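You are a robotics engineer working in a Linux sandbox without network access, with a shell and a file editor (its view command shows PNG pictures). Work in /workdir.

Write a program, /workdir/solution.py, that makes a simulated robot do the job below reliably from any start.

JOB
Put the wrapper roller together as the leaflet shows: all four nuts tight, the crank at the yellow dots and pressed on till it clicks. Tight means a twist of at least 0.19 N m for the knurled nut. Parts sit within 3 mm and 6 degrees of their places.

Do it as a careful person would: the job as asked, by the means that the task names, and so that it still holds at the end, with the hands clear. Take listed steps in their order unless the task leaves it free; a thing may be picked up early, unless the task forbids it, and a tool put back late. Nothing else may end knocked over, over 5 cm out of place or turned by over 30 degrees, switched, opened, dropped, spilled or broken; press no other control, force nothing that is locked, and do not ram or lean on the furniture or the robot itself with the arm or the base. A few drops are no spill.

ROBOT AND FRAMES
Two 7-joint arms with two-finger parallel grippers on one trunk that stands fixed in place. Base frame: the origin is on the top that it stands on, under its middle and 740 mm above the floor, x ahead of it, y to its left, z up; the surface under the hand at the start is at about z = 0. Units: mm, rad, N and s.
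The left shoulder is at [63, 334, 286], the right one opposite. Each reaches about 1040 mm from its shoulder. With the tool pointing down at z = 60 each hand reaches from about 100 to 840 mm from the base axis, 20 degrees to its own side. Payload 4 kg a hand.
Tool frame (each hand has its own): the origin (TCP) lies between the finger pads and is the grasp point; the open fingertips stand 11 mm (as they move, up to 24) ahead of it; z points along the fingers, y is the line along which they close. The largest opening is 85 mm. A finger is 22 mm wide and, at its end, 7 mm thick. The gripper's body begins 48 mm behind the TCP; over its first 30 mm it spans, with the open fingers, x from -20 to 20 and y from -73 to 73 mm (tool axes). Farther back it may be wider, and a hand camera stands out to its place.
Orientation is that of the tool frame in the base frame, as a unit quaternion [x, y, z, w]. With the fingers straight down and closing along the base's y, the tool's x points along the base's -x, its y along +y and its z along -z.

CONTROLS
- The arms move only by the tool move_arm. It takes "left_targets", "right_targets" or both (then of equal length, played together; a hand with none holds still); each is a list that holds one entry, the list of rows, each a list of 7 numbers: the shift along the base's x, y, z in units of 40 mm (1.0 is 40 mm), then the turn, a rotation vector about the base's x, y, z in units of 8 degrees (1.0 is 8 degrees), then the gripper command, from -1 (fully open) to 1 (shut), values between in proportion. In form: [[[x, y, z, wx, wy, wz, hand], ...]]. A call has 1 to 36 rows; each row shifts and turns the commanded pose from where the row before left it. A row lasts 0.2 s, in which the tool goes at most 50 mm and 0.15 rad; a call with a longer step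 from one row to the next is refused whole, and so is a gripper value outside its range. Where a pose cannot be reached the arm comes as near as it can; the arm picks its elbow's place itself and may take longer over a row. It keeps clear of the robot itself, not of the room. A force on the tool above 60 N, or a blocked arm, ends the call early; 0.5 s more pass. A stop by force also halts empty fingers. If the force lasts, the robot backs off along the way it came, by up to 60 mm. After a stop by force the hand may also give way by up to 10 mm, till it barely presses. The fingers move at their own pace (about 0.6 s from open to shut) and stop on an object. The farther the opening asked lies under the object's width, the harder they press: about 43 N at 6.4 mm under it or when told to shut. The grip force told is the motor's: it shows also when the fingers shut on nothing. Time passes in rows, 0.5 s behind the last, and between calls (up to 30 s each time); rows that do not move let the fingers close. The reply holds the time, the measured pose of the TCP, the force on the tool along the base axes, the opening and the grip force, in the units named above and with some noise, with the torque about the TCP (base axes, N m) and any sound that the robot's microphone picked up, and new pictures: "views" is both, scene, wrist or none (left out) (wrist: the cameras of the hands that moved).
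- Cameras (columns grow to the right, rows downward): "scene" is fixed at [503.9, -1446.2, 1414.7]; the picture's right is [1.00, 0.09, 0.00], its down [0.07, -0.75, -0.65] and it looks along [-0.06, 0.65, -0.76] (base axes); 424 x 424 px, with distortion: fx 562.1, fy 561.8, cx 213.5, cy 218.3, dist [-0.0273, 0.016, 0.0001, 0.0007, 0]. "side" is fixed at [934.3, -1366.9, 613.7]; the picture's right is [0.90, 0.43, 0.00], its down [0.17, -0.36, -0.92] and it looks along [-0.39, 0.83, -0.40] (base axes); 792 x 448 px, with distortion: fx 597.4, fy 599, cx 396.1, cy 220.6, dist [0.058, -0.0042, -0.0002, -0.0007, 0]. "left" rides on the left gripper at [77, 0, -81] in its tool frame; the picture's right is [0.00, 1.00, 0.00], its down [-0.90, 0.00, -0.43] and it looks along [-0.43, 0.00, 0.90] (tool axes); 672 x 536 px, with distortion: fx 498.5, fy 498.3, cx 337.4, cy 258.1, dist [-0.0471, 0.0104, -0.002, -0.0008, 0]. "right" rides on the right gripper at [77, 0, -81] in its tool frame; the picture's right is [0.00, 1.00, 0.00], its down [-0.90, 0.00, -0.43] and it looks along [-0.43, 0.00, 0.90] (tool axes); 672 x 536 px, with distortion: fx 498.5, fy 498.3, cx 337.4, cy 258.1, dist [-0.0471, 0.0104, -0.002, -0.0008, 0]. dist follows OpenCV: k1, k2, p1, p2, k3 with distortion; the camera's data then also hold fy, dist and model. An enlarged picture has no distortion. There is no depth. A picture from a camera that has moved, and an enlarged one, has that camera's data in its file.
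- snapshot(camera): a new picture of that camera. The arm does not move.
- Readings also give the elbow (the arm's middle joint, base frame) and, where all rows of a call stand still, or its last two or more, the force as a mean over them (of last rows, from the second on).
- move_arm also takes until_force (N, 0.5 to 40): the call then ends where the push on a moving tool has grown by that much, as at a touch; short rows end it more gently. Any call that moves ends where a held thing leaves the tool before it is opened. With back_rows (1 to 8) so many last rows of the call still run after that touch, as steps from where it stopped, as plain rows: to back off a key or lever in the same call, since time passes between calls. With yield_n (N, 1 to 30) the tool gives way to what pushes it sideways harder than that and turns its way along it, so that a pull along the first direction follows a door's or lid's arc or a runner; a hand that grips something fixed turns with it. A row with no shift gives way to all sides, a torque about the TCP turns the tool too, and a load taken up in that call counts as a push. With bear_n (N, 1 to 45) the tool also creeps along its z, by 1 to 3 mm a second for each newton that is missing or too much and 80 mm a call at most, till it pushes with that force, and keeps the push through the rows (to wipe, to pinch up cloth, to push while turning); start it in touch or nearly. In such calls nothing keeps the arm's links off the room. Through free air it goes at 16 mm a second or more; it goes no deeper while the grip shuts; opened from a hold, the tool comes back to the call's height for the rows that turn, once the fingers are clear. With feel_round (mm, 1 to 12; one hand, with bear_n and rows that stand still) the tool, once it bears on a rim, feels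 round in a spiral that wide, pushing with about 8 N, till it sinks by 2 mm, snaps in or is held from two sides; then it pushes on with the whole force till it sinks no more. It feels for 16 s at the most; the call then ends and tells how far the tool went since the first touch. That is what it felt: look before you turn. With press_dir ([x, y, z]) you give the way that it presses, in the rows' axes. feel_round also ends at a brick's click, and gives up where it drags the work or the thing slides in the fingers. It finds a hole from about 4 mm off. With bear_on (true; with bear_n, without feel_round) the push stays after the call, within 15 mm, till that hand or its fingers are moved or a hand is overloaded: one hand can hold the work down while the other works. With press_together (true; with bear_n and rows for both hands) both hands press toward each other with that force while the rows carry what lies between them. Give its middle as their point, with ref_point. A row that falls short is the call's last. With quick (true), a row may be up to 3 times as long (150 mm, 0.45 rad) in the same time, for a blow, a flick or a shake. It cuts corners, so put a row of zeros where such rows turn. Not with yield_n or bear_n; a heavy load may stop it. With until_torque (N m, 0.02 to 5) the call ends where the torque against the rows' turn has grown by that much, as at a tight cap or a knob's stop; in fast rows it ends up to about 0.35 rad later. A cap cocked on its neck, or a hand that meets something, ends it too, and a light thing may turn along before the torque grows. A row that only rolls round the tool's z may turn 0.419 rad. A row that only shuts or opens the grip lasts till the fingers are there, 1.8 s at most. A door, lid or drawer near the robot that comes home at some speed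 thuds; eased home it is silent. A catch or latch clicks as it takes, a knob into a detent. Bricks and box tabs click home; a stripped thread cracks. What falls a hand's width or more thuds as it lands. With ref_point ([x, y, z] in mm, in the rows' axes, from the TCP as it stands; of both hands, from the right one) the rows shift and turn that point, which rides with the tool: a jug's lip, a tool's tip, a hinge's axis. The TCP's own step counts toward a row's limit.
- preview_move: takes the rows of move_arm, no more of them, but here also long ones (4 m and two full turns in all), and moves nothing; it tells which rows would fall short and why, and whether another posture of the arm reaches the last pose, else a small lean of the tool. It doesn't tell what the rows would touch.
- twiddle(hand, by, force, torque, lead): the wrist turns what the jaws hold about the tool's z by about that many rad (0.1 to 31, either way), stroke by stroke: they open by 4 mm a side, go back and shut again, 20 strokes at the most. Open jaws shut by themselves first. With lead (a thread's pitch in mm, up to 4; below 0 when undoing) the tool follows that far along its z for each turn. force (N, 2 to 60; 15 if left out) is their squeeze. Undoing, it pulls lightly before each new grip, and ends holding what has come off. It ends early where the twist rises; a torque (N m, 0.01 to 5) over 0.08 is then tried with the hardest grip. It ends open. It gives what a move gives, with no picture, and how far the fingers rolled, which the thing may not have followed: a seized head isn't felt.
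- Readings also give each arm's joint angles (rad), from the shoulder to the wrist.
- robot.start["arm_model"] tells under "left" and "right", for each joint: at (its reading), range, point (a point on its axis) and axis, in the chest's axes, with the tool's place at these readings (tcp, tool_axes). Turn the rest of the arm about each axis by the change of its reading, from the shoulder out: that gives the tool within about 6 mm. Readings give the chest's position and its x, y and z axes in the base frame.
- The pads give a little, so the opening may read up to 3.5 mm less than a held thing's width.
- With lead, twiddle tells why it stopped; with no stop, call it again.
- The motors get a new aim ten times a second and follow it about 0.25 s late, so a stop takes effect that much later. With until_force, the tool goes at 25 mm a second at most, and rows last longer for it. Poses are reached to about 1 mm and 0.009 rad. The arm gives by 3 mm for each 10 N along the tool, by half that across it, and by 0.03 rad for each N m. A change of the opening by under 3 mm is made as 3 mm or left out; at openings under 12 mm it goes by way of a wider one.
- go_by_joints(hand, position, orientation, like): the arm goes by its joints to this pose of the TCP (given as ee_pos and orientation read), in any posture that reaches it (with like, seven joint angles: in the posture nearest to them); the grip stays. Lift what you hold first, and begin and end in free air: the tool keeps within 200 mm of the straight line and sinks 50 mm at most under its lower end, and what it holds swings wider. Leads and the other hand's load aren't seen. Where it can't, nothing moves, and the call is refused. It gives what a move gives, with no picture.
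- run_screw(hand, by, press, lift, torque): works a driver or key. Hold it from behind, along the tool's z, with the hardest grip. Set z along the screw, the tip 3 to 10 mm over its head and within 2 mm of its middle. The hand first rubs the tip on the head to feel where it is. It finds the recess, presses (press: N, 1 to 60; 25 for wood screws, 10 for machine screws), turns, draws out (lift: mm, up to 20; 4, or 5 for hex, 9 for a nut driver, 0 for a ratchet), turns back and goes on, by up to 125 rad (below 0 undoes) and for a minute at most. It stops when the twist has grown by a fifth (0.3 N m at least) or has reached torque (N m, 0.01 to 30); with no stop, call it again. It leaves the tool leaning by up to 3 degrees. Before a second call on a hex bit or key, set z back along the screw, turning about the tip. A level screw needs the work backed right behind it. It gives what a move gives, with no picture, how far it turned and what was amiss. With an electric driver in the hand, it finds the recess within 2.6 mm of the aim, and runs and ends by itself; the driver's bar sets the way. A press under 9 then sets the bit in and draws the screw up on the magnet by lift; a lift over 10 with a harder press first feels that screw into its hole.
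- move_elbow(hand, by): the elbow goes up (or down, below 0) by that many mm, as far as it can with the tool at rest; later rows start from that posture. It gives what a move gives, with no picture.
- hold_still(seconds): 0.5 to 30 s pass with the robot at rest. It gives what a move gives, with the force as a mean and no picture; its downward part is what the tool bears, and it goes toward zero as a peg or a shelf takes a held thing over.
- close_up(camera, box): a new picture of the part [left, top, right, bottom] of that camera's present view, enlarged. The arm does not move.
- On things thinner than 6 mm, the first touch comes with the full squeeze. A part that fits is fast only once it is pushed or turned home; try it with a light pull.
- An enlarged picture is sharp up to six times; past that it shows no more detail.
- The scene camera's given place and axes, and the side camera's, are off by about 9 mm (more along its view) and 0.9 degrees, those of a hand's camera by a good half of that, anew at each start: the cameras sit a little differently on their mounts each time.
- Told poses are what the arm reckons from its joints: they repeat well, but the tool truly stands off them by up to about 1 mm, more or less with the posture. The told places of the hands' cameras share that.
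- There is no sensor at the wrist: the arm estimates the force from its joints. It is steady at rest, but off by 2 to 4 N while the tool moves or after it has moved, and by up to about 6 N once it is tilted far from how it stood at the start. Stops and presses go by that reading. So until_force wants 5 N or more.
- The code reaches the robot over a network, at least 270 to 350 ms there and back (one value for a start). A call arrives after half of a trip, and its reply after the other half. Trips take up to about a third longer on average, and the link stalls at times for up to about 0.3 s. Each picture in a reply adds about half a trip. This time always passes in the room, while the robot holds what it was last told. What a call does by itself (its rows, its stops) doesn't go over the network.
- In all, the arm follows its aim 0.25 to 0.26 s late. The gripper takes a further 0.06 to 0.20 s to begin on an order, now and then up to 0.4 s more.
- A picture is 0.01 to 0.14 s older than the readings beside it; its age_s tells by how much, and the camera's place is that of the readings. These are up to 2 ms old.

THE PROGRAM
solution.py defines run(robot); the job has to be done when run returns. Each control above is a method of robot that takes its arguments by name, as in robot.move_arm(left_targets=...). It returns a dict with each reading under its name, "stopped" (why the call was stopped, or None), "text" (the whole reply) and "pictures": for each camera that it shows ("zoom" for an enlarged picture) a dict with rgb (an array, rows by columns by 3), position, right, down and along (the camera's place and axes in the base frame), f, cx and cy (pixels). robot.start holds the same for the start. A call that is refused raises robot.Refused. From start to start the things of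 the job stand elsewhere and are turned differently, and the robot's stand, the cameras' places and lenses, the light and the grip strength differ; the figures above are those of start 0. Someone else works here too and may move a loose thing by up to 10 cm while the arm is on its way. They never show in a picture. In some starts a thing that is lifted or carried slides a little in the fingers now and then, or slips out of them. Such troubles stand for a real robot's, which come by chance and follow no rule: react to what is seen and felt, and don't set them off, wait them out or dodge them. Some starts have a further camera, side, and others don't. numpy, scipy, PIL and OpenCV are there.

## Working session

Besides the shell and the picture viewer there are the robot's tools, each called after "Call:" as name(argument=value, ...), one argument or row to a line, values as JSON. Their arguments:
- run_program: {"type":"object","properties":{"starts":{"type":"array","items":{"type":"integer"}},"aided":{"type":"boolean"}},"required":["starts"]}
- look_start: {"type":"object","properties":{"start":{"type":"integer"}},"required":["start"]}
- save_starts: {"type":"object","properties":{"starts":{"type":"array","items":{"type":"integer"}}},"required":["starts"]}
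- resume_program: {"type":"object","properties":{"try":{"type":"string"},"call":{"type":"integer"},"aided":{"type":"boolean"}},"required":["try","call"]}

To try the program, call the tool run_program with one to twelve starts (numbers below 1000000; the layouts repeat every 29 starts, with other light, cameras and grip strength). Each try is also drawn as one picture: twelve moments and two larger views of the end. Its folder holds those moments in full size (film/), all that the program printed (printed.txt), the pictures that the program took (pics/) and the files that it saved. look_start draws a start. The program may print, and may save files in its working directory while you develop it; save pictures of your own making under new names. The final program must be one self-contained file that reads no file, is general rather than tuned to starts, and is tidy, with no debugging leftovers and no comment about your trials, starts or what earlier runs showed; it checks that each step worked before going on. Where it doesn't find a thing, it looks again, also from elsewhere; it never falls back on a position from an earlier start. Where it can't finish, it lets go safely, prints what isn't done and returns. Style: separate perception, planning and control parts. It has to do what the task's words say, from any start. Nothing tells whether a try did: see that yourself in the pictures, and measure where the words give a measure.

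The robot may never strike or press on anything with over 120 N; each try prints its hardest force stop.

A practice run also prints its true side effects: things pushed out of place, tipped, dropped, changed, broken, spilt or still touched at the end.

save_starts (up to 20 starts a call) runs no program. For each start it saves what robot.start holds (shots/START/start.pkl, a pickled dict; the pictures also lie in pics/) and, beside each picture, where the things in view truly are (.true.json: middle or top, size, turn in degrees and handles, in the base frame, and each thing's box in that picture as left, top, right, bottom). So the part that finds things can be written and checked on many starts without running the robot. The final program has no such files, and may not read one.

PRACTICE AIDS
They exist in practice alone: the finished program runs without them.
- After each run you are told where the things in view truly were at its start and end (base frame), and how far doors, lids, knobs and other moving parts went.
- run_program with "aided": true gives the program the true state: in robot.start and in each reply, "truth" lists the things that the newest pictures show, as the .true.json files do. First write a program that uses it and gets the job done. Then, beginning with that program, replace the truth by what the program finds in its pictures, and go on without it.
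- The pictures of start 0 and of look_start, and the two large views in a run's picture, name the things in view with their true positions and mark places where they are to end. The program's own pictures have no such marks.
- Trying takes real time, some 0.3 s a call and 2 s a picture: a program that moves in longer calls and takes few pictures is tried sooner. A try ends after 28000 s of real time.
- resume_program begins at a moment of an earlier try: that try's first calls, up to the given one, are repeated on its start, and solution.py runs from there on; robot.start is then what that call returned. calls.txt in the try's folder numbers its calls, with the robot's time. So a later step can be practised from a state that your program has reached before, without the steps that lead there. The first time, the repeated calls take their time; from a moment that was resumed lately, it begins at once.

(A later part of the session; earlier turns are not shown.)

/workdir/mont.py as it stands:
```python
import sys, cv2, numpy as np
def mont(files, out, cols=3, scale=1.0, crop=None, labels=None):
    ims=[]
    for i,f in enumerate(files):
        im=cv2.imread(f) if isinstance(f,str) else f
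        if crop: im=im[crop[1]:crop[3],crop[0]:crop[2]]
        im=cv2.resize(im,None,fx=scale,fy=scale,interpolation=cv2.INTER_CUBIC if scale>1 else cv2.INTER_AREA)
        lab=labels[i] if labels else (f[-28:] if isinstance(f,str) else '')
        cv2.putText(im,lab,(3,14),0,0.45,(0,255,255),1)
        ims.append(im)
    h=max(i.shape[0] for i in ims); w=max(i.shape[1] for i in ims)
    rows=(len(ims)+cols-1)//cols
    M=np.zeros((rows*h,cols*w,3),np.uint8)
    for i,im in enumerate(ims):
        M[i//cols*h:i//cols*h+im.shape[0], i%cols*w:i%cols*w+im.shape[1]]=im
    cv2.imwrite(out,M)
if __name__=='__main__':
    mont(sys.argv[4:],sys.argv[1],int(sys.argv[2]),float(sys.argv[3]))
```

View /workdir/final_last2.png

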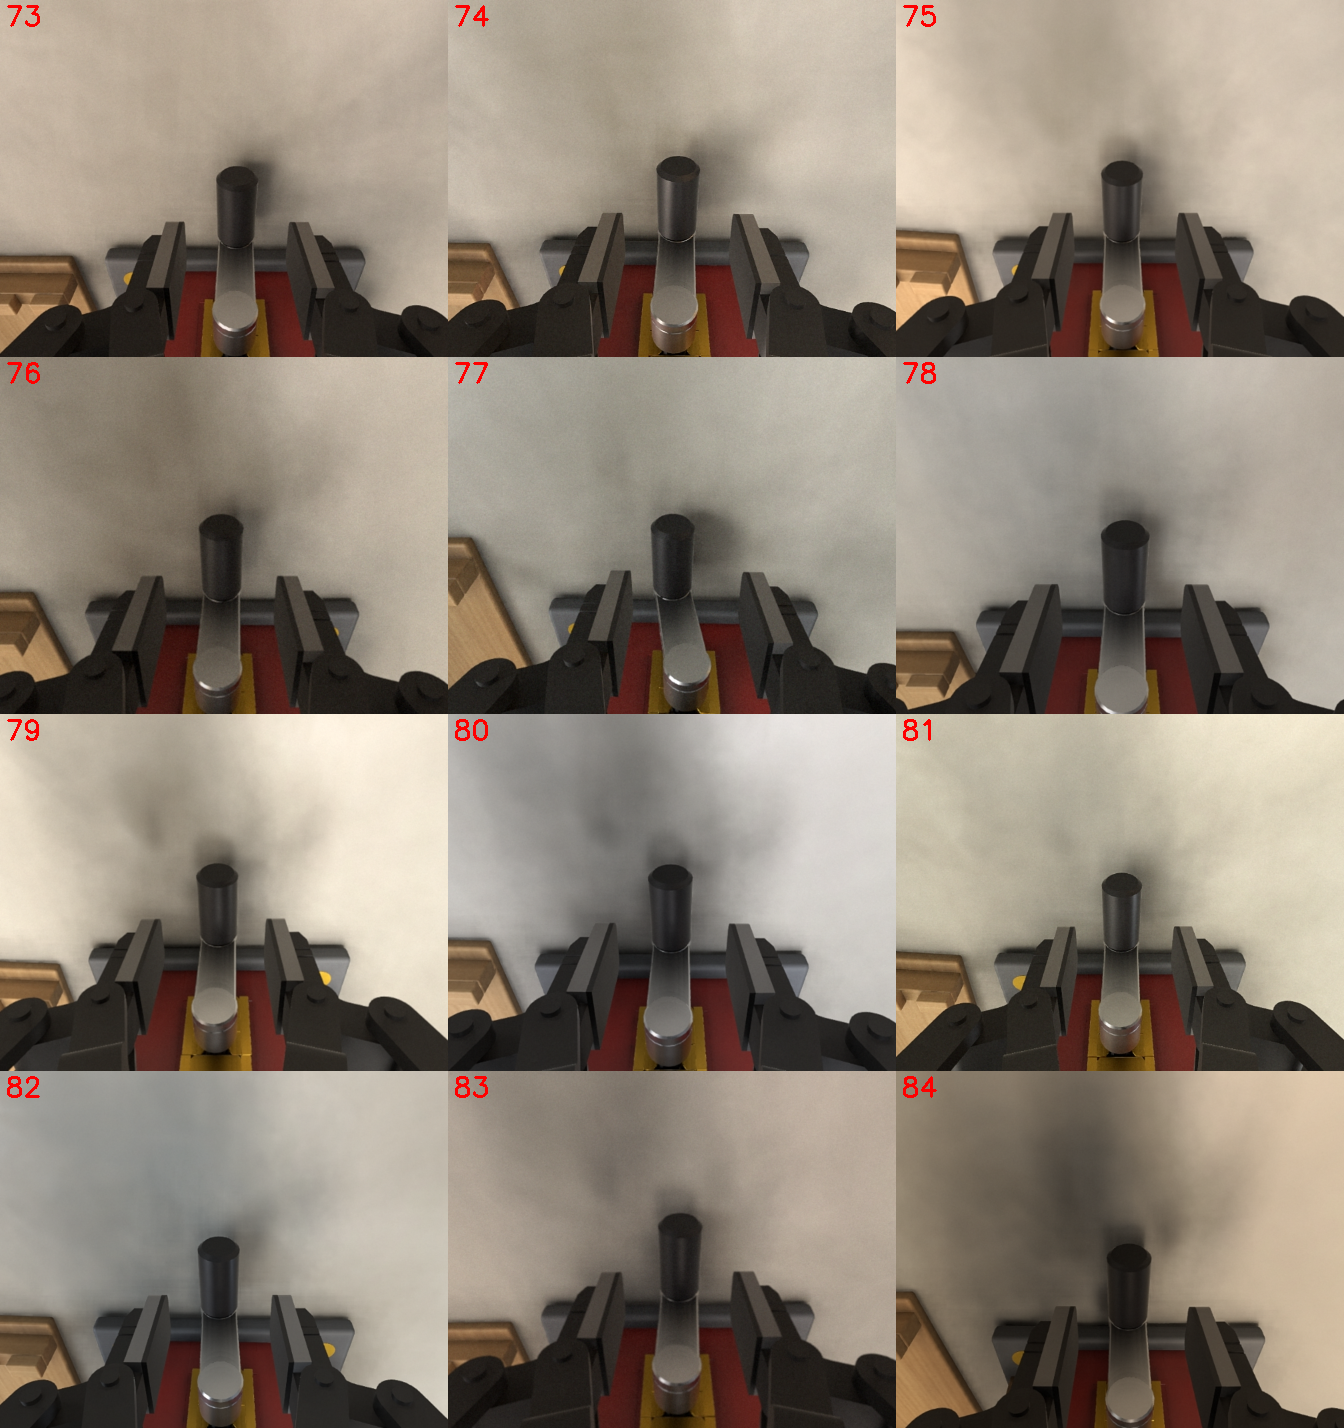

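```bash
cd /workdir && sed -n 2287,2332p solution.py; grep -n -A14 "^def misplacement" solution.py; tail -32 runs/060_start77/calls.txt | tr '\n' ';'; echo; tail -22 runs/060_start78/calls.txt | tr '\n' ';'; ls runs/060_start77/pics | sort -V | tail -8; grep -n -i "crank" solution.py | head -40
```

```text
        arm = self.arm
        turn = self.present(step)
        for _ in range(3):
            goal, way = self.line_up(step, turn, step.entry + 4)
            if (self.press_on if step.kind == "crank" else self.feed)(step, goal, way):
                break
            self.move([pose((step.entry + 4 - (arm.tool - goal)[:3, 3] @ way) * way) @ arm.aim], 5, until_force=20)
        else:
            self.planner.failed.append(goal)
            raise Setback(f"the {step.name} does not go in")
        if "roller" in step.kind:
            self.centre(goal)
        if step.kind == "nut":
            nut, self.load = self.load.at(goal @ self.load.pose), None
            self.tighten(nut)
        else:
            self.let_go(25 if step.kind == "crank" else 8)
        self.confirm(step)

    def confirm(self, step):
        """Look whether a part that has been let go sits in its place; a crank is made to hang straight."""
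        world, known = self.world, self.world.bodies()
        seat = world.plate.pose @ step.seat
        guess = body = Body(PARTS[step.kind].shape, seat, step.kind)
        for _ in range(3 if step.kind == "crank" else 0):
            self.arm.rest(3)
            guess = hanging_crank(self.view(), seat, known)
            if norm(rotation_between(seat, guess.pose)) < 3 * DEG:
                break
            self.plumb(body)
        views = [self.view()]
        for turn in (90, -90, 180, None):
            support, seen = joint_fit(views, guess, known, 2.5)
            shift, tilt = misplacement(seen, seat)
            if support > 0.45 and norm(shift) < (3 if len(views) > 1 else 4) and tilt < 5 * DEG:
                world.fitted[step.name] = body
                return
            if turn is not None:
                facing = heading(views[0].hand.pose @ TOOL_DOWN) + turn * DEG
                views += filter(None, [self.look_at(body.centre, 230, facing)])
        raise Lost("does not sit in its place", body)


# ======================================================================================
# THE JOB: the steps in their order, and what to do when one goes wrong
# ======================================================================================
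1151:def misplacement(body, seat):
1152-    """How far a part is from a seat, as the shift of its middle and the tilt (or turn) that matters."""
1153-    part = PARTS[body.kind]
1154-    shift = body.centre - place(seat, part.shape.centre)
1155-    if part.spindle is not None:
1156-        return shift, np.arccos(np.clip(body.pose[:3, :3] @ part.spindle @ seat[:3, :3] @ part.spindle, -1, 1))
1157-    if body.kind == "crank":
1158-        return (body.pose - seat)[:3, 3], np.arccos(np.clip(body.pose[:3, 0] @ seat[:3, 0], -1, 1))
1159-    return shift, min(norm(rotation_between(body.pose, seat @ turn)) for turn in part.turns)
1160-
1161-
1162-def hanging_crank(view, seat, blockers):
1163-    """The crank on its shaft, swung as a view shows it."""
1164-    guesses = [Body(PARTS["crank"].shape, seat @ spin(X, angle * DEG), "crank") for angle in range(-45, 46, 5)]
1165-    fits = [refine([view], guess, np.array([2, 0.5, 0.3, 0.1, 0.005, 0.005]), 3, blockers, seat[:3, :3], 6, seat[:3, 3])
843 2181.1 s hold_still;844 2181.4 s snapshot;845 2183.7 s move_arm;846 2184.1 s preview_move;847 2187.1 s move_arm;848 2190.6 s move_arm;849 2192.0 s move_arm;850 2193.4 s move_arm;851 2194.8 s move_arm;852 2196.3 s move_arm;853 2197.5 s move_arm;854 2198.9 s move_arm;855 2201.3 s move_arm;856 2205.2 s hold_still;857 2206.5 s hold_still;858 2206.8 s snapshot;859 2208.9 s move_arm;860 2209.3 s preview_move;861 2212.3 s move_arm;862 2215.8 s move_arm;863 2217.2 s move_arm;864 2218.6 s move_arm;865 2220.0 s move_arm;866 2221.3 s move_arm;867 2222.5 s move_arm;868 2224.9 s move_arm;869 2226.2 s hold_still;870 2226.6 s snapshot;871 2231.7 s move_arm;872 2232.9 s move_arm;873 2234.5 s move_arm;874 2238.1 s go_by_joints;
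711 1908.6 s snapshot;712 1910.5 s move_arm;713 1911.0 s preview_move;714 1913.8 s move_arm;715 1917.3 s move_arm;716 1918.8 s move_arm;717 1920.3 s move_arm;718 1921.8 s move_arm;719 1923.2 s move_arm;720 1924.6 s move_arm;721 1925.8 s move_arm;722 1927.3 s move_arm;723 1929.7 s move_arm;724 1933.5 s hold_still;725 1934.9 s hold_still;726 1935.3 s snapshot;727 1937.5 s hold_still;728 1937.8 s snapshot;729 1943.0 s move_arm;730 1944.3 s move_arm;731 1945.9 s move_arm;732 1949.3 s go_by_joints;892_right.json
892_right.png
908_right.json
908_right.png
922_right.json
922_right.png
934_right.json
934_right.png
206:SHAFT_END, HUB_DEPTH, CRANK_THROW = 120.0, 14.0, 44.0
256:def crank_shape():
257:    """The crank as it hangs, about the mouth of its hub."""
258:    low = -CRANK_THROW * Z
259:    return Shape([box((17, 22), (-9, 9), (-CRANK_THROW, 0))],
359:    "crank": Part(crank_shape(), "black", 18, 16, (0.58, 0.25), [spin(X, -np.pi / 2), spin(X, np.pi / 2)], [[Y, -Y]],
360:                  [Pinch((35, 0, -CRANK_THROW), Z, 20, 8), Pinch((50, 0, -CRANK_THROW), Y, 20, 8),
361:                   Pinch((50, 0, -CRANK_THROW), Z, 20, 8, 1.5)],
362:                  mark=np.array([42, 0, -CRANK_THROW])),
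404:    return steps + [Step("crank", "crank", hub, HUB_DEPTH + 2, ("drive roller",), (1, 0, 0), slack=6)]
1157:    if body.kind == "crank":
1162:def hanging_crank(view, seat, blockers):
1163:    """The crank on its shaft, swung as a view shows it."""
1164:    guesses = [Body(PARTS["crank"].shape, seat @ spin(X, angle * DEG), "crank") for angle in range(-45, 46, 5)]
2223:        """Press the held crank on till it clicks, and draw the roller back to its middle; gives whether it clicked."""
2241:    def plumb(self, crank):
2242:        """Close the fingers loosely round the crank's handle where it should hang."""
2244:        for grasp in self.planner.grasps(crank):
2245:            tool = crank.pose @ grasp.tool
2246:            if self.planner.has_access(tool, 60, others + [crank], 3):
2291:            if (self.press_on if step.kind == "crank" else self.feed)(step, goal, way):
2303:            self.let_go(25 if step.kind == "crank" else 8)
2307:        """Look whether a part that has been let go sits in its place; a crank is made to hang straight."""
2311:        for _ in range(3 if step.kind == "crank" else 0):
2313:            guess = hanging_crank(self.view(), seat, known)
2387:        for kind in ("frame", "ramp", "block", "bar", "crank", "nut", "drive roller", "pressure roller"):
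2446:        guided = kind == step.kind != "crank"
```

View /workdir/runs/060_start77/film.png

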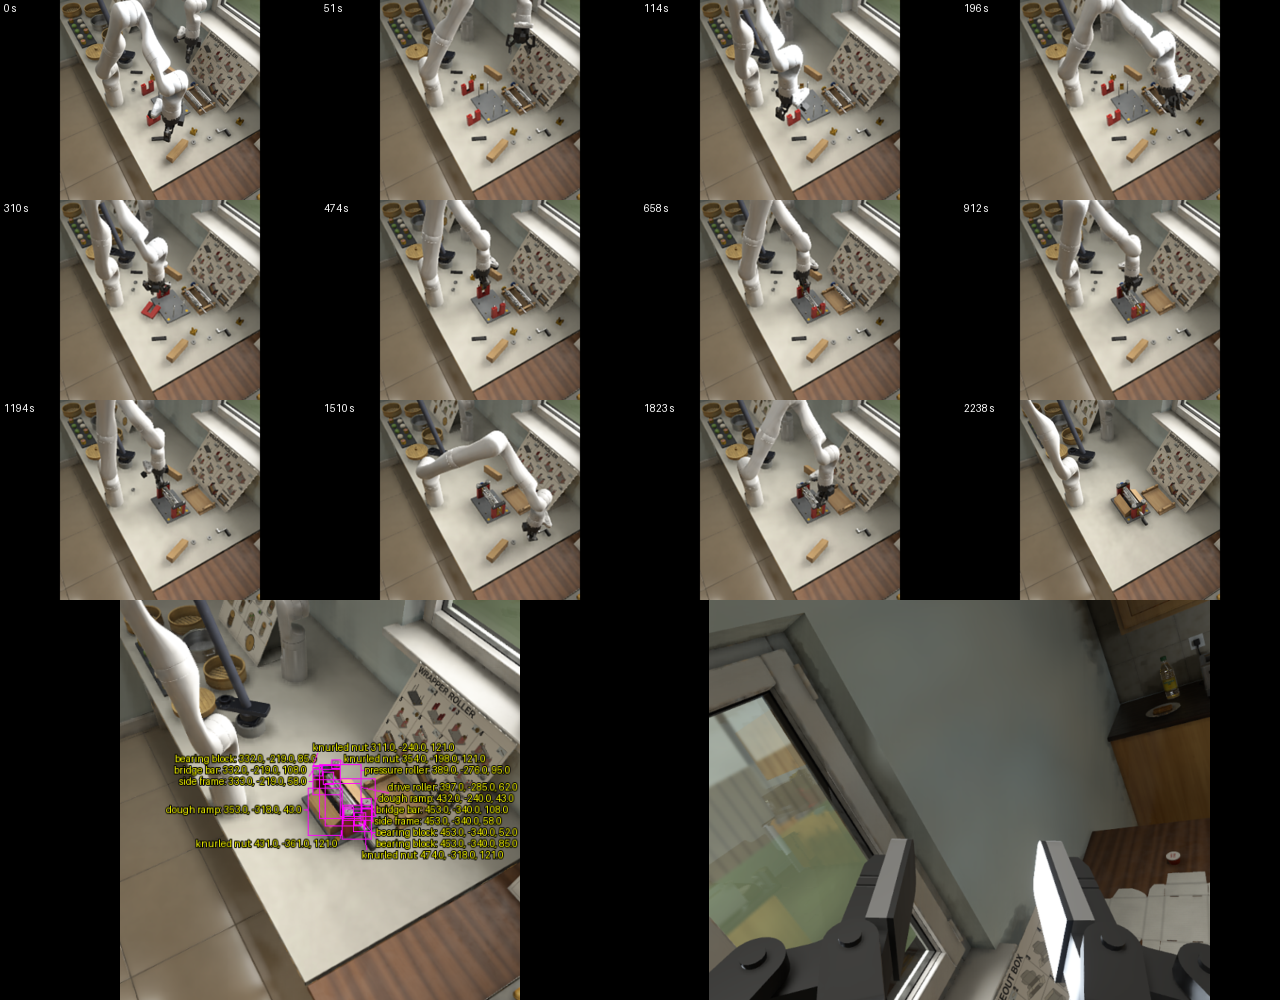

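```bash
cd /workdir && cat > v5.py <<'E'
import cv2, numpy as np
t=[]
for n in (892,908,922,934):
    im=cv2.imread(f'runs/060_start77/pics/{n}_right.png')[180:536,220:460]
    im=cv2.resize(im,None,fx=1.5,fy=1.5,interpolation=cv2.INTER_CUBIC); im=(255*(im/255.)**0.7).astype(np.uint8)
    cv2.putText(im,str(n),(5,25),0,0.8,(0,0,255),2); t.append(im)
cv2.imwrite('final_77.png',np.hstack(t))
E
python3 v5.py; for n in 892 908 922 934; do cat runs/060_start77/pics/${n}_right.json; echo; done; sed -n 1162,1170p solution.py; sed -n 256,264p solution.py; grep -n -A28 "^class View" solution.py; grep -n -A22 "^class Camera" solution.py; grep -n -A14 "def view(self" solution.py; grep -n -A10 "def rest(self" solution.py; sed -n 1,40p devlib.py; for r in 059 060; do for d in runs/${r}_start*; do echo -n "$d:$(tail -75 $d/calls.txt | awk '{printf "%s ",$4}' | grep -o 'snapshot move_arm preview_move move_arm move_arm move_arm move_arm move_arm move_arm move_arm' | wc -l) "; done; done
```

```text
{"position": [580.3, -401.3, 197.8], "right": [-0.7057, -0.7085, -0.0026], "down": [-0.6445, 0.6404, 0.4178], "along": [-0.2943, 0.2964, -0.9085], "f": 498.5, "cx": 337.4, "cy": 258.1, "fy": 498.3, "dist": [-0.0471, 0.0104, -0.002, -0.0008, 0], "model": "radial", "age_s": 0.026}
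{"position": [573.9, -459.7, 142.7], "right": [-0.7081, -0.7061, -0.0022], "down": [-0.5793, 0.5789, 0.5738], "along": [-0.4039, 0.4076, -0.8189], "f": 498.5, "cx": 337.4, "cy": 258.1, "fy": 498.3, "dist": [-0.0471, 0.0104, -0.002, -0.0008, 0], "model": "radial", "age_s": 0.032}
{"position": [574.2, -459.7, 142.5], "right": [-0.7075, -0.7067, 0.006], "down": [-0.5728, 0.5783, 0.5808], "along": [-0.4139, 0.4075, -0.814], "f": 498.5, "cx": 337.4, "cy": 258.1, "fy": 498.3, "dist": [-0.0471, 0.0104, -0.002, -0.0008, 0], "model": "radial", "age_s": 0.018}
{"position": [575.5, -460.6, 142.3], "right": [-0.7073, -0.7069, -0.0017], "down": [-0.5745, 0.5734, 0.5842], "along": [-0.4119, 0.4142, -0.8117], "f": 498.5, "cx": 337.4, "cy": 258.1, "fy": 498.3, "dist": [-0.0471, 0.0104, -0.002, -0.0008, 0], "model": "radial", "age_s": 0.032}
def hanging_crank(view, seat, blockers):
    """The crank on its shaft, swung as a view shows it."""
    guesses = [Body(PARTS["crank"].shape, seat @ spin(X, angle * DEG), "crank") for angle in range(-45, 46, 5)]
    fits = [refine([view], guess, np.array([2, 0.5, 0.3, 0.1, 0.005, 0.005]), 3, blockers, seat[:3, :3], 6, seat[:3, 3])
            for guess in guesses]
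    return max(fits, key=lambda fit: view.support(fit, blockers))


def covered(view, spots, blockers):
def crank_shape():
    """The crank as it hangs, about the mouth of its hub."""
    low = -CRANK_THROW * Z
    return Shape([box((17, 22), (-9, 9), (-CRANK_THROW, 0))],
                 [(0 * X, 22 * X, 10), (low + 17 * X, low + 22 * X, 10), (low + 24 * X, low + 60.5 * X, 10)],
                 [(0 * X, X, 10), (0 * X, X, 5.5), (22 * X, X, 10), (low + 17 * X, X, 10), (low + 24 * X, X, 10),
                  (low + 60.5 * X, X, 10), (low + 62.5 * X, X, 8)], pitch=1.2)


511:class View:
512-    """A picture, where it was taken from, and the hand that stood before the lens."""
513-
514-    def __init__(self, picture, mount_error, hand):
515-        self.picture = picture
516-        self.rgb = np.asarray(picture["rgb"])
517-        self.size = np.array(self.rgb.shape[1::-1])
518-        self.told = told_camera(picture)
519-        self.mount_error = mount_error
520-        self.hand = hand
521-        self.traced = (None,)
522-        self.focal = np.array([picture["f"], picture.get("fy") or picture["f"]])
523-        self.middle = np.array([picture["cx"], picture["cy"]])
524-        self.bend = np.zeros(5) if picture.get("dist") is None else np.asarray(picture["dist"], float)
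525-
526-    @property
527-    def camera(self):
528-        return self.told @ self.mount_error
529-
530-    @property
531-    def eye(self):
532-        return self.camera[:3, 3]
533-
534-    def scale(self, point):
535-        """Pixels for each mm at a point."""
536-        return self.focal[0] / max((point - self.eye) @ self.camera[:3, 2], 20)
537-
538-    def project(self, points):
539-        local = place(inverse(self.camera), points)
2002:    def view(self):
2003-        self.arm.rest()
2004-        self.check_hold()
2005-        picture = self.robot.snapshot(camera=self.side)["pictures"][self.side]
2006-        fingers = Body(finger_shape(round(self.arm.gap)), told_camera(picture) @ inverse(self.mount))
2007-        return View(picture, self.mount_error, fingers)
2008-
2009-    def look_at(self, point, distance, facing=None, lean=-22 * DEG):
2010-        """A view of a point from about that far, or None if the camera can't get there."""
2011-        facing = heading(self.arm.aim @ TOOL_DOWN) if facing is None else facing
2012-        for tool in itertools.islice(self.planner.viewpoints(self.mount, point, distance, facing, lean), 0, 16, 4):
2013-            if self.travel(tool):
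2014-                if not self.load and self.arm.gap < 80:
2015-                    self.arm.open_to(FULL_OPENING)
2016-                return self.view()
1851:    def rest(self, seconds=0.5):
1852-        self._call("hold_still", seconds=seconds)
1853-
1854-    def settle(self, goal):
1855-        """Creep up on a pose nearby until the readings agree with it."""
1856-        self.follow([nudged(self.aim, pose_error(self.tool, goal), self.aim[:3, 3])] * 3, 8)
1857-        for _ in range(3):
1858-            error = pose_error(self.tool, goal)
1859-            if norm(error[:2]) < 0.45 and abs(error[2]) < 0.7 and norm(error[3:]) < 0.4 * DEG:
1860-                break
1861-            self.follow([nudged(self.aim, 0.7 * error, self.aim[:3, 3])] * 3, 8)
import json,cv2,pickle,numpy as np
from lib import *
np.set_printoptions(precision=2,suppress=True,linewidth=170)
def loadpic(f):
    d=json.load(open(f[:-4]+'.json')); d['rgb']=cv2.imread(f)[:,:,::-1].copy(); return d
def draw(view,bodies,img=None,s=1,col=(0,255,0),blockers=()):
    if img is None: img=cv2.resize(view.rgb[:,:,::-1].copy(),None,fx=s,fy=s,interpolation=cv2.INTER_CUBIC)
    for b in bodies:
        _,px,_=view.trace(b,blockers)
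        for x,y in (px+.5)*s-.5:
            img[int(round(y)),int(round(x))]=col
    return img
import glob
from mont import mont
def survey(r):
    d=pickle.load(open(glob.glob(f'runs/{r}/survey.pkl')[0],'rb'))
    vs=[View(s['pic'],d['err'],Body(finger_shape(85),s['tool'])) for s in d['shots']]
    return d,vs,Body(PLATE,d['plate'],'plate')
RUNS=['011_start10','012_start2','012_start25','012_start28','013_start0','013_start5','013_start13','013_start6','013_start20']
TRUTH=pickle.load(open('/workdir/truth.pkl','rb'))
NAME={'side frame':'frame','bridge bar':'bar','bearing block':'block','dough ramp':'ramp','knurled nut':'nut','crank':'crank','drive roller':'drive roller','pressure roller':'pressure roller'}
def truth_bodies(s):
    out=[]
    for t in TRUTH[s%29]:
        k=NAME[t['name']]
        if k in('crank','drive roller','pressure roller'): continue
        out.append(Body(PARTS[k].shape,pose((*t['centre'][:2],0),(0,0,t['yaw']*DEG)),k))
    return out
def crop(view,body,size=160,others=(),pad=1.5):
    c=view.project(body.centre); r=body.shape.radius*view.scale(body.centre)*pad; s=size/(2*r)
    A=np.array([[s,0,size/2-s*c[0]],[0,s,size/2-s*c[1]]])
    im=cv2.warpAffine(view.rgb[:,:,::-1].copy(),A,(size,size),flags=cv2.INTER_CUBIC)
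    for b,col in [(body,(0,255,0))]+[(o,(255,0,255)) for o in others]:
        for x,y in view.trace(b)[1]@A[:,:2].T+A[:,2]:
            if 0<=x<size-1 and 0<=y<size-1: im[int(round(y)),int(round(x))]=col
    return im
def truth_world(s):
    st=pickle.load(open(f'/workdir/shots/{s}/start.pkl','rb')); K=Kinematics(st,'right')
    stand=Body(stand_shape([K.shoulder,Kinematics(st,'left').shoulder]),np.eye(4),'stand')
    R={NAME[t['name']]:t for t in TRUTH[s]}; a,b=np.array(R['drive roller']['centre']),np.array(R['pressure roller']['centre'])
runs/059_start61:1 runs/059_start62:1 runs/059_start63:1 runs/059_start64:1 runs/059_start65:1 runs/059_start66:1 runs/059_start67:1 runs/059_start68:2 runs/059_start69:1 runs/059_start70:1 runs/059_start71:1 runs/059_start72:1 runs/060_start73:1 runs/060_start74:1 runs/060_start75:1 runs/060_start76:1 runs/060_start77:3 runs/060_start78:1 runs/060_start79:1 runs/060_start80:1 runs/060_start81:1 runs/060_start82:1 runs/060_start83:1 runs/060_start84:1 
```

View /workdir/final_77.png

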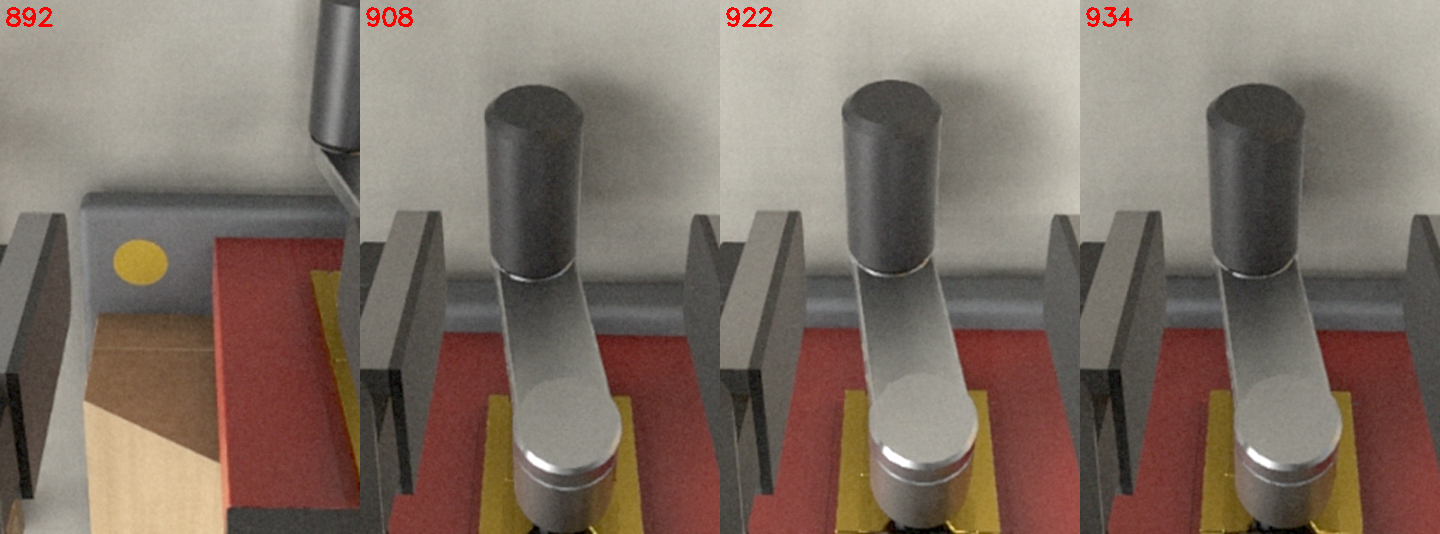

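```bash
cd /workdir
cat > solution.py <<'E'
import numpy as np, cv2
from scipy.spatial.transform import Rotation
def run(robot):
    r = robot.hold_still(seconds=0.5)
    R = Rotation.from_quat(r["right_orientation"]).as_matrix()
    print(r["right_ee_pos"], r["right_finger_gap"])
    def move(v, gap, n):
        row = [*(R @ np.array(v, float) / 40 / n), 0, 0, 0, 1 - 2 * gap / 85]
        return robot.move_arm(right_targets=[[[float(x) for x in row]] * n])
    def look(tag):
        robot.hold_still(seconds=3)
        im = robot.snapshot(camera="right")["pictures"]["right"]["rgb"]
        g = np.asarray(im, float).mean(2)[280:300, 230:480].mean(0)
        dark = np.where(g < (np.median(g[:15]) + g.min()) / 2)[0] + 230
        runs = np.split(dark, np.where(np.diff(dark) > 2)[0] + 1)
        d = max(runs, key=len)
        print(tag, "handle px", d[0], d[-1], "lateral mm", round(((d[0] + d[-1]) / 2 - 337.4) / 3.1 - 6.0, 1))
    look("start")
    for d in (0, 6, 12, 18, 0, -6, -12, 0):
        move((0, 0, 0), 60, 1)
        move((0, 0, 40), 60, 8)
        move((0, 0, 0), 30, 1); move((0, 0, 0), 22, 1)
        r = move((0, d, 0), 22, 6)
        print(" force", np.round(R.T @ np.array(r["right_wrist_force"]), 1), r["right_finger_gap"])
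        move((0, 0, 0), 40, 1)
        move((0, 0, -40), 40, 5)
        move((0, -d, 0), 40, 3)
        look(f"after {d}")
E
```

```text
(no output)
```

Call:
resume_program(
  try="060_start77",
  call=870,
)

```text
start 77: the program ran to its end; ended at 2371 s after 83 calls; force stops 0; side effects: none; picture: runs/061_start77/film.png
truly, at the start (base frame, mm): side frame middle [230.0, -209.0, 44.0], turned -42.0 degrees; bridge bar middle [102.0, -61.0, 6.0], turned 102.0 degrees; bearing block middle [228.0, -87.0, 17.0], turned 84.0 degrees; bearing block middle [305.0, -152.0, 17.0], turned -165.0 degrees; dough ramp middle [346.0, -18.0, 29.0], turned 150.0 degrees; side frame middle [330.0, -414.0, 44.0], turned -40.0 degrees; bridge bar middle [388.0, -513.0, 6.0], turned 110.0 degrees; bearing block middle [562.0, -427.0, 17.0], turned 78.0 degrees; bearing block middle [804.0, -294.0, 17.0], turned 64.0 degrees; dough ramp middle [501.0, -564.0, 29.0], turned -115.0 degrees; drive roller middle [526.0, -218.0, 29.0], turned 46.0 degrees; pressure roller middle [567.0, -161.0, 29.0], turned 46.0 degrees; knurled nut middle [135.0, -218.0, 7.0], turned 146.0 degrees; knurled nut middle [128.0, -154.0, 7.0], turned -91.0 degrees; knurled nut middle [653.0, -440.0, 7.0], turned 110.0 degrees; knurled nut middle [573.0, -488.0, 7.0], turned 51.0 degrees
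truly, at the end (base frame, mm): side frame middle [333.0, -219.0, 58.0], turned -45.0 degrees; bridge bar middle [332.0, -219.0, 108.0], turned 135.0 degrees; bearing block middle [332.0, -219.0, 85.0], turned -45.0 degrees; bearing block middle [332.0, -219.0, 52.0], turned 135.0 degrees; dough ramp middle [432.0, -240.0, 43.0], turned 135.0 degrees; side frame middle [453.0, -340.0, 58.0], turned -45.0 degrees; bridge bar middle [453.0, -340.0, 108.0], turned 135.0 degrees; bearing block middle [453.0, -340.0, 52.0], turned 135.0 degrees; bearing block middle [453.0, -340.0, 85.0], turned -45.0 degrees; dough ramp middle [353.0, -318.0, 43.0], turned -45.0 degrees; drive roller middle [397.0, -285.0, 62.0], turned -135.0 degrees; pressure roller middle [389.0, -276.0, 95.0], turned 45.0 degrees; knurled nut middle [354.0, -198.0, 121.0], turned 50.0 degrees; knurled nut middle [311.0, -240.0, 121.0], turned -167.0 degrees; knurled nut middle [431.0, -361.0, 121.0], turned 29.0 degrees; knurled nut middle [474.0, -318.0, 121.0], turned 33.0 degrees
[510.9, -396.7, 75.5] 40.4
start handle px 306 406 lateral mm 0.0
 force [-3.1  0.1  0.6] 22.4
after 0 handle px 307 405 lateral mm 0.0
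 force [-2.3  0.9  1.3] 22.4
after 6 handle px 315 411 lateral mm 2.3
 force [-2.2  0.4  1.1] 22.4
after 12 handle px 335 420 lateral mm 6.9
 force [-1.7  1.3  1.5] 22.4
after 18 handle px 350 428 lateral mm 10.6
 force [-2.6  2.3  0.4] 22.4
after 0 handle px 328 415 lateral mm 5.0
 force [-1.6  1.3  2.6] 22.4
after -6 handle px 310 408 lateral mm 1.0
 force [-1.3  4.   3.7] 22.4
after -12 handle px 303 403 lateral mm -1.0
 force [0.1 2.8 1.3] 21.6
after 0 handle px 304 400 lateral mm -1.3
```

```bash
cd /workdir && cp final_v10.py solution.py && sed -n 1905,1945p final_v10.py; sed -n 2018,2040p final_v10.py; sed -n 2333,2384p final_v10.py; grep -n -A26 "^class World" final_v10.py; sed -n 1786,1800p final_v10.py; grep -n -A14 "def follow" final_v10.py; grep -n -B1 -A26 "def confirm" src/g_hand.py; grep -n -A16 "def plumb" src/g_hand.py; ls shots | tr '\n' ' '; ls runs/060_start77/pics | sort -V | head -20 | tr '\n' ' '
```

```text
        self.aim = self.tool
        return not stopped


# ======================================================================================
# CONTROL: what one hand does with the parts
# ======================================================================================

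class Hand:
    """One arm with its camera, at work on the things of the world."""

    PARKED = {"left": (0.8, -0.3, 0, 0.9, 0, 0.9), "right": (-0.3, -0.3, 0, 0.9, 0, 0.9)}
    TIGHT, TIGHT_ENOUGH = 0.28, 0.22

    def __init__(self, robot, side, world):
        self.robot, self.side, self.world = robot, side, world
        self.arm = Arm(robot, side)
        self.planner = Planner(self.arm.kinematics, world)
        self.mount = inverse(self.arm.tool) @ told_camera(robot.start["pictures"][side])
        self.mount_error = np.eye(4)
        self.calibrated = False
        self.load = None
        self.width = 0.0
        self.unsure = False

    # ---- getting about

    def park(self):
        """Draw the arm up and back, out of the other one's way."""
        arm = self.arm
        arm.follow([arm.kinematics.within_reach(pose(max(250 - arm.aim[2, 3], 0) * Z) @ arm.aim)])
        arm.follow([arm.kinematics.within_reach(pose((-20, -20, max(380 - arm.aim[2, 3], 0))) @ arm.aim)])
        arm.take_posture(np.r_[self.PARKED[self.side], arm.read("joint angles")[6]])

    def clear_off(self):
        """Draw the empty hand straight up from among the things."""
        arm = self.arm
        rise = max(ROD_TOP + 45 - arm.aim[2, 3], 0)
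        arm.follow([arm.kinematics.within_reach(pose(rise * Z) @ arm.aim, 6)], 8, until_force=15)

    def unpark(self):

    def calibrate(self, plate):
        """Look at the plate from many sides to learn how the camera sits; gives the plate and the views."""
        views = []
        for facing, lean, distance in ((105, -25, 330), (135, 12, 400), (180, -5, 340), (225, 10, 400),
                                       (270, -25, 330), (330, 0, 340), (60, -10, 330), (20, 0, 330), (300, 10, 330)):
            tool = tool_pose((0, 0, 0), heading(plate.pose) + facing * DEG, lean * DEG)
            tool[:3, 3] = place(plate.pose, 45 * Z) - place(tool @ self.mount, distance * Z)
            near = self.arm.kinematics.within_reach(tool, 25)
            if len(views) < 6 and norm(near[:3, 3] - tool[:3, 3]) < 50 and self.arm.kinematics.effort(near) < 1:
                if self.travel(near):
                    views.append(self.view())
        if len(views) < 3:
            raise Setback("the plate could not be seen from enough sides")
        fitted = list(self.world.fitted.values())
        self.mount_error, plate = calibrate(views, plate, fitted)
        supports = [view.support(plate, fitted) for view in views]
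        if np.median(supports) < 0.5:
            raise Setback("the views of the plate do not agree")
        self.calibrated = True
        return plate, views

    # ---- picking up and putting down

class Job:
    """The whole assembly."""

    def __init__(self, robot):
        self.world = World([])
        self.right, self.left = (Hand(robot, side, self.world) for side in ("right", "left"))
        shoulders = [hand.arm.kinematics.shoulder for hand in (self.right, self.left)]
        self.world.room.append(Body(stand_shape(shoulders), np.eye(4), "stand"))
        self.hand = self.right
        self.grey = None
        self.last_seen = {}

    def use(self, hand):
        """Go on with this hand, the other one out of the way."""
        if hand is not self.hand:
            self.hand.park()
            self.hand = hand
        hand.unpark()
        if not hand.calibrated:
            hand.calibrate(self.world.plate)

    def find_workplace(self):
        """Find the plate, calibrate the camera on it, and find what stands behind it."""
        hand, world = self.hand, self.world
        for spot in ((380, -300, 0), (300, -220, 0), (330, -380, 0), (420, -220, 0), (250, -300, 0), (450, -400, 0)):
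            view = hand.look_at(np.array(spot, float), 470, 90 * DEG)
            plate = view and find_plate(view, world.room)
            if plate:
                break
        else:
            raise Setback("the plate was not found")
        world.plate, views = hand.calibrate(plate)
        self.grey = plate_grey(views, world.plate)
        wall = Body(WALL, world.plate.pose @ pose(LEAFLET_Y * Y), "wall")
        world.room.append(wall)
        rollers = place(world.plate.pose, (0, CRADLE_Y, 40))
        for facing in (105, 60, 150):
            view = hand.look_at(rollers, 400, heading(world.plate.pose) + facing * DEG)
            found = find_rollers(view, world.plate, self.grey) if view else []
            views += [view] if view else []
            if len(found) == 3:
                break
        else:
            raise Setback("the rollers were not found")
        world.room += [found[0], find_leaflet(views, world.plate)]
        world.loose += found[1:]
        return views

    def notice(self, view, all_rests):
        """Add the missing parts that a view shows; they oust those that it should show and does not."""
        world = self.world
1343:class World:
1344-    """What is known to stand where."""
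1345-    room: list
1346-    plate: Body = None
1347-    loose: list = field(default_factory=list)
1348-    fitted: dict = field(default_factory=dict)
1349-    mirages: list = field(default_factory=list)
1350-
1351-    def loose_but(self, *without):
1352-        return [body for body in self.loose if body not in without]
1353-
1354-    def bodies(self, *without):
1355-        known = self.room + [self.plate] + self.loose + list(self.fitted.values())
1356-        return [body for body in known if body is not None and body not in without]
1357-
1358-    def missing(self, *without):
1359-        """The kinds of which fewer are known than the steps need."""
1360-        known = [body.kind for body in self.bodies(*without)]
1361-        return [kind for kind in PARTS if known.count(kind) < sum(step.kind == kind for step in STEPS)]
1362-
1363-    def on_bench(self, point):
1364-        x, y, _ = place(inverse(self.plate.pose), point).T
1365-        return (np.abs(x) < 560) & (np.abs(y) < 400)
1366-
1367-    def on_plate(self, body):
1368-        return body.corners[:, 2].max() > PLATE_TOP and body.gap_to(self.plate) < 2 or any(
1369-            body.gap_to(other) < 2 for other in self.fitted.values())
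class Arm:
    """One arm: what it last read, where it was told to be, and its moves."""

    def __init__(self, robot, side):
        self.robot, self.side = robot, side
        self.reading = robot.start
        self.kinematics = Kinematics(robot.start, side)
        self.aim = self.tool
        self.command = -1.0
        self.heard = ""

    def _call(self, control, **arguments):
        try:
            self.reading = getattr(self.robot, control)(**arguments)
        except self.robot.Refused as refusal:
1840:    def follow(self, path, stride=44.0, **options):
1841-        """Go through some poses; gives the reason if it was stopped."""
1842-        rows, stopped = self._rows(path, stride, 0.14, 12), None
1843-        for first in range(0, len(rows), 36):
1844-            stopped = stopped or self._play(rows[first:first + 36], **options)
1845-        self.aim = path[-1]
1846-        if stopped or norm(self.tool[:3, 3] - self.aim[:3, 3]) > 5:
1847-            self.rest()
1848-            self.aim = self.tool
1849-        return stopped
1850-
1851-    def rest(self, seconds=0.5):
1852-        self._call("hold_still", seconds=seconds)
1853-
1854-    def settle(self, goal):
412-
413:    def confirm(self, step):
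414-        """Look whether a part that has been let go sits in its place; a crank is made to hang straight."""
415-        world, known = self.world, self.world.bodies()
416-        seat = world.plate.pose @ step.seat
417-        guess = body = Body(PARTS[step.kind].shape, seat, step.kind)
418-        for _ in range(3 if step.kind == "crank" else 0):
419-            self.arm.rest(3)
420-            guess = hanging_crank(self.view(), seat, known)
421-            log("  crank hangs", rotation_between(seat, guess.pose) @ seat[:3, 0] / DEG, place(inverse(seat), guess.pose[:3, 3]))
422-            if norm(rotation_between(seat, guess.pose)) < 3 * DEG:
423-                break
424-            self.plumb(body)
425-        views = [self.view()]
426-        for turn in (90, -90, 180, None):
427-            support, seen = joint_fit(views, guess, known, 2.5)
428-            shift, tilt = misplacement(seen, seat)
429-            log("  confirm", round(support, 2), seat[:3, :3].T @ shift, tilt / DEG)
430-            if support > 0.45 and norm(shift) < (3 if len(views) > 1 else 4) and tilt < 5 * DEG:
431-                world.fitted[step.name] = body
432-                return
433-            if turn is not None:
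434-                facing = heading(views[0].hand.pose @ TOOL_DOWN) + turn * DEG
435-                views += filter(None, [self.look_at(body.centre, 230, facing)])
436-        raise Lost("does not sit in its place", body)
347:    def plumb(self, crank):
348-        """Close the fingers loosely round the crank's handle where it should hang."""
349-        arm, others = self.arm, self.world.bodies()
350-        for grasp in self.planner.grasps(crank):
351-            tool = crank.pose @ grasp.tool
352-            if self.planner.has_access(tool, 60, others + [crank], 3):
353-                arm.open_to(60)
354-                if self.travel(backed(tool, 65)) and not arm.follow([tool], 5, until_force=8):
355-                    arm.settle(tool)
356-                    arm.open_to(30)
357-                    arm.open_to(22)
358-                    arm.open_to(40)
359-                arm.follow([backed(arm.aim, 40)], 8, until_force=15)
360-                return
361-
362-    def tighten(self, nut):
363-        """Run a nut down from the start of its thread and tighten it."""
0 1 10 11 12 13 14 15 16 17 18 19 2 20 21 22 23 24 25 26 27 28 3 4 5 6 7 8 9 000_left.json 000_left.png 000_right.json 000_right.png 000_scene.json 000_scene.png 000_side.json 000_side.png 009_right.json 009_right.png 013_right.json 013_right.png 018_right.json 018_right.png 023_right.json 023_right.png 028_right.json 028_right.png 033_right.json 033_right.png 
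```

Call:
save_starts(
  starts=[77],
)

```text
shots/77: start.pkl, pics/000_scene.true.json, pics/000_right.true.json, pics/000_left.true.json, pics/000_side.true.json
```

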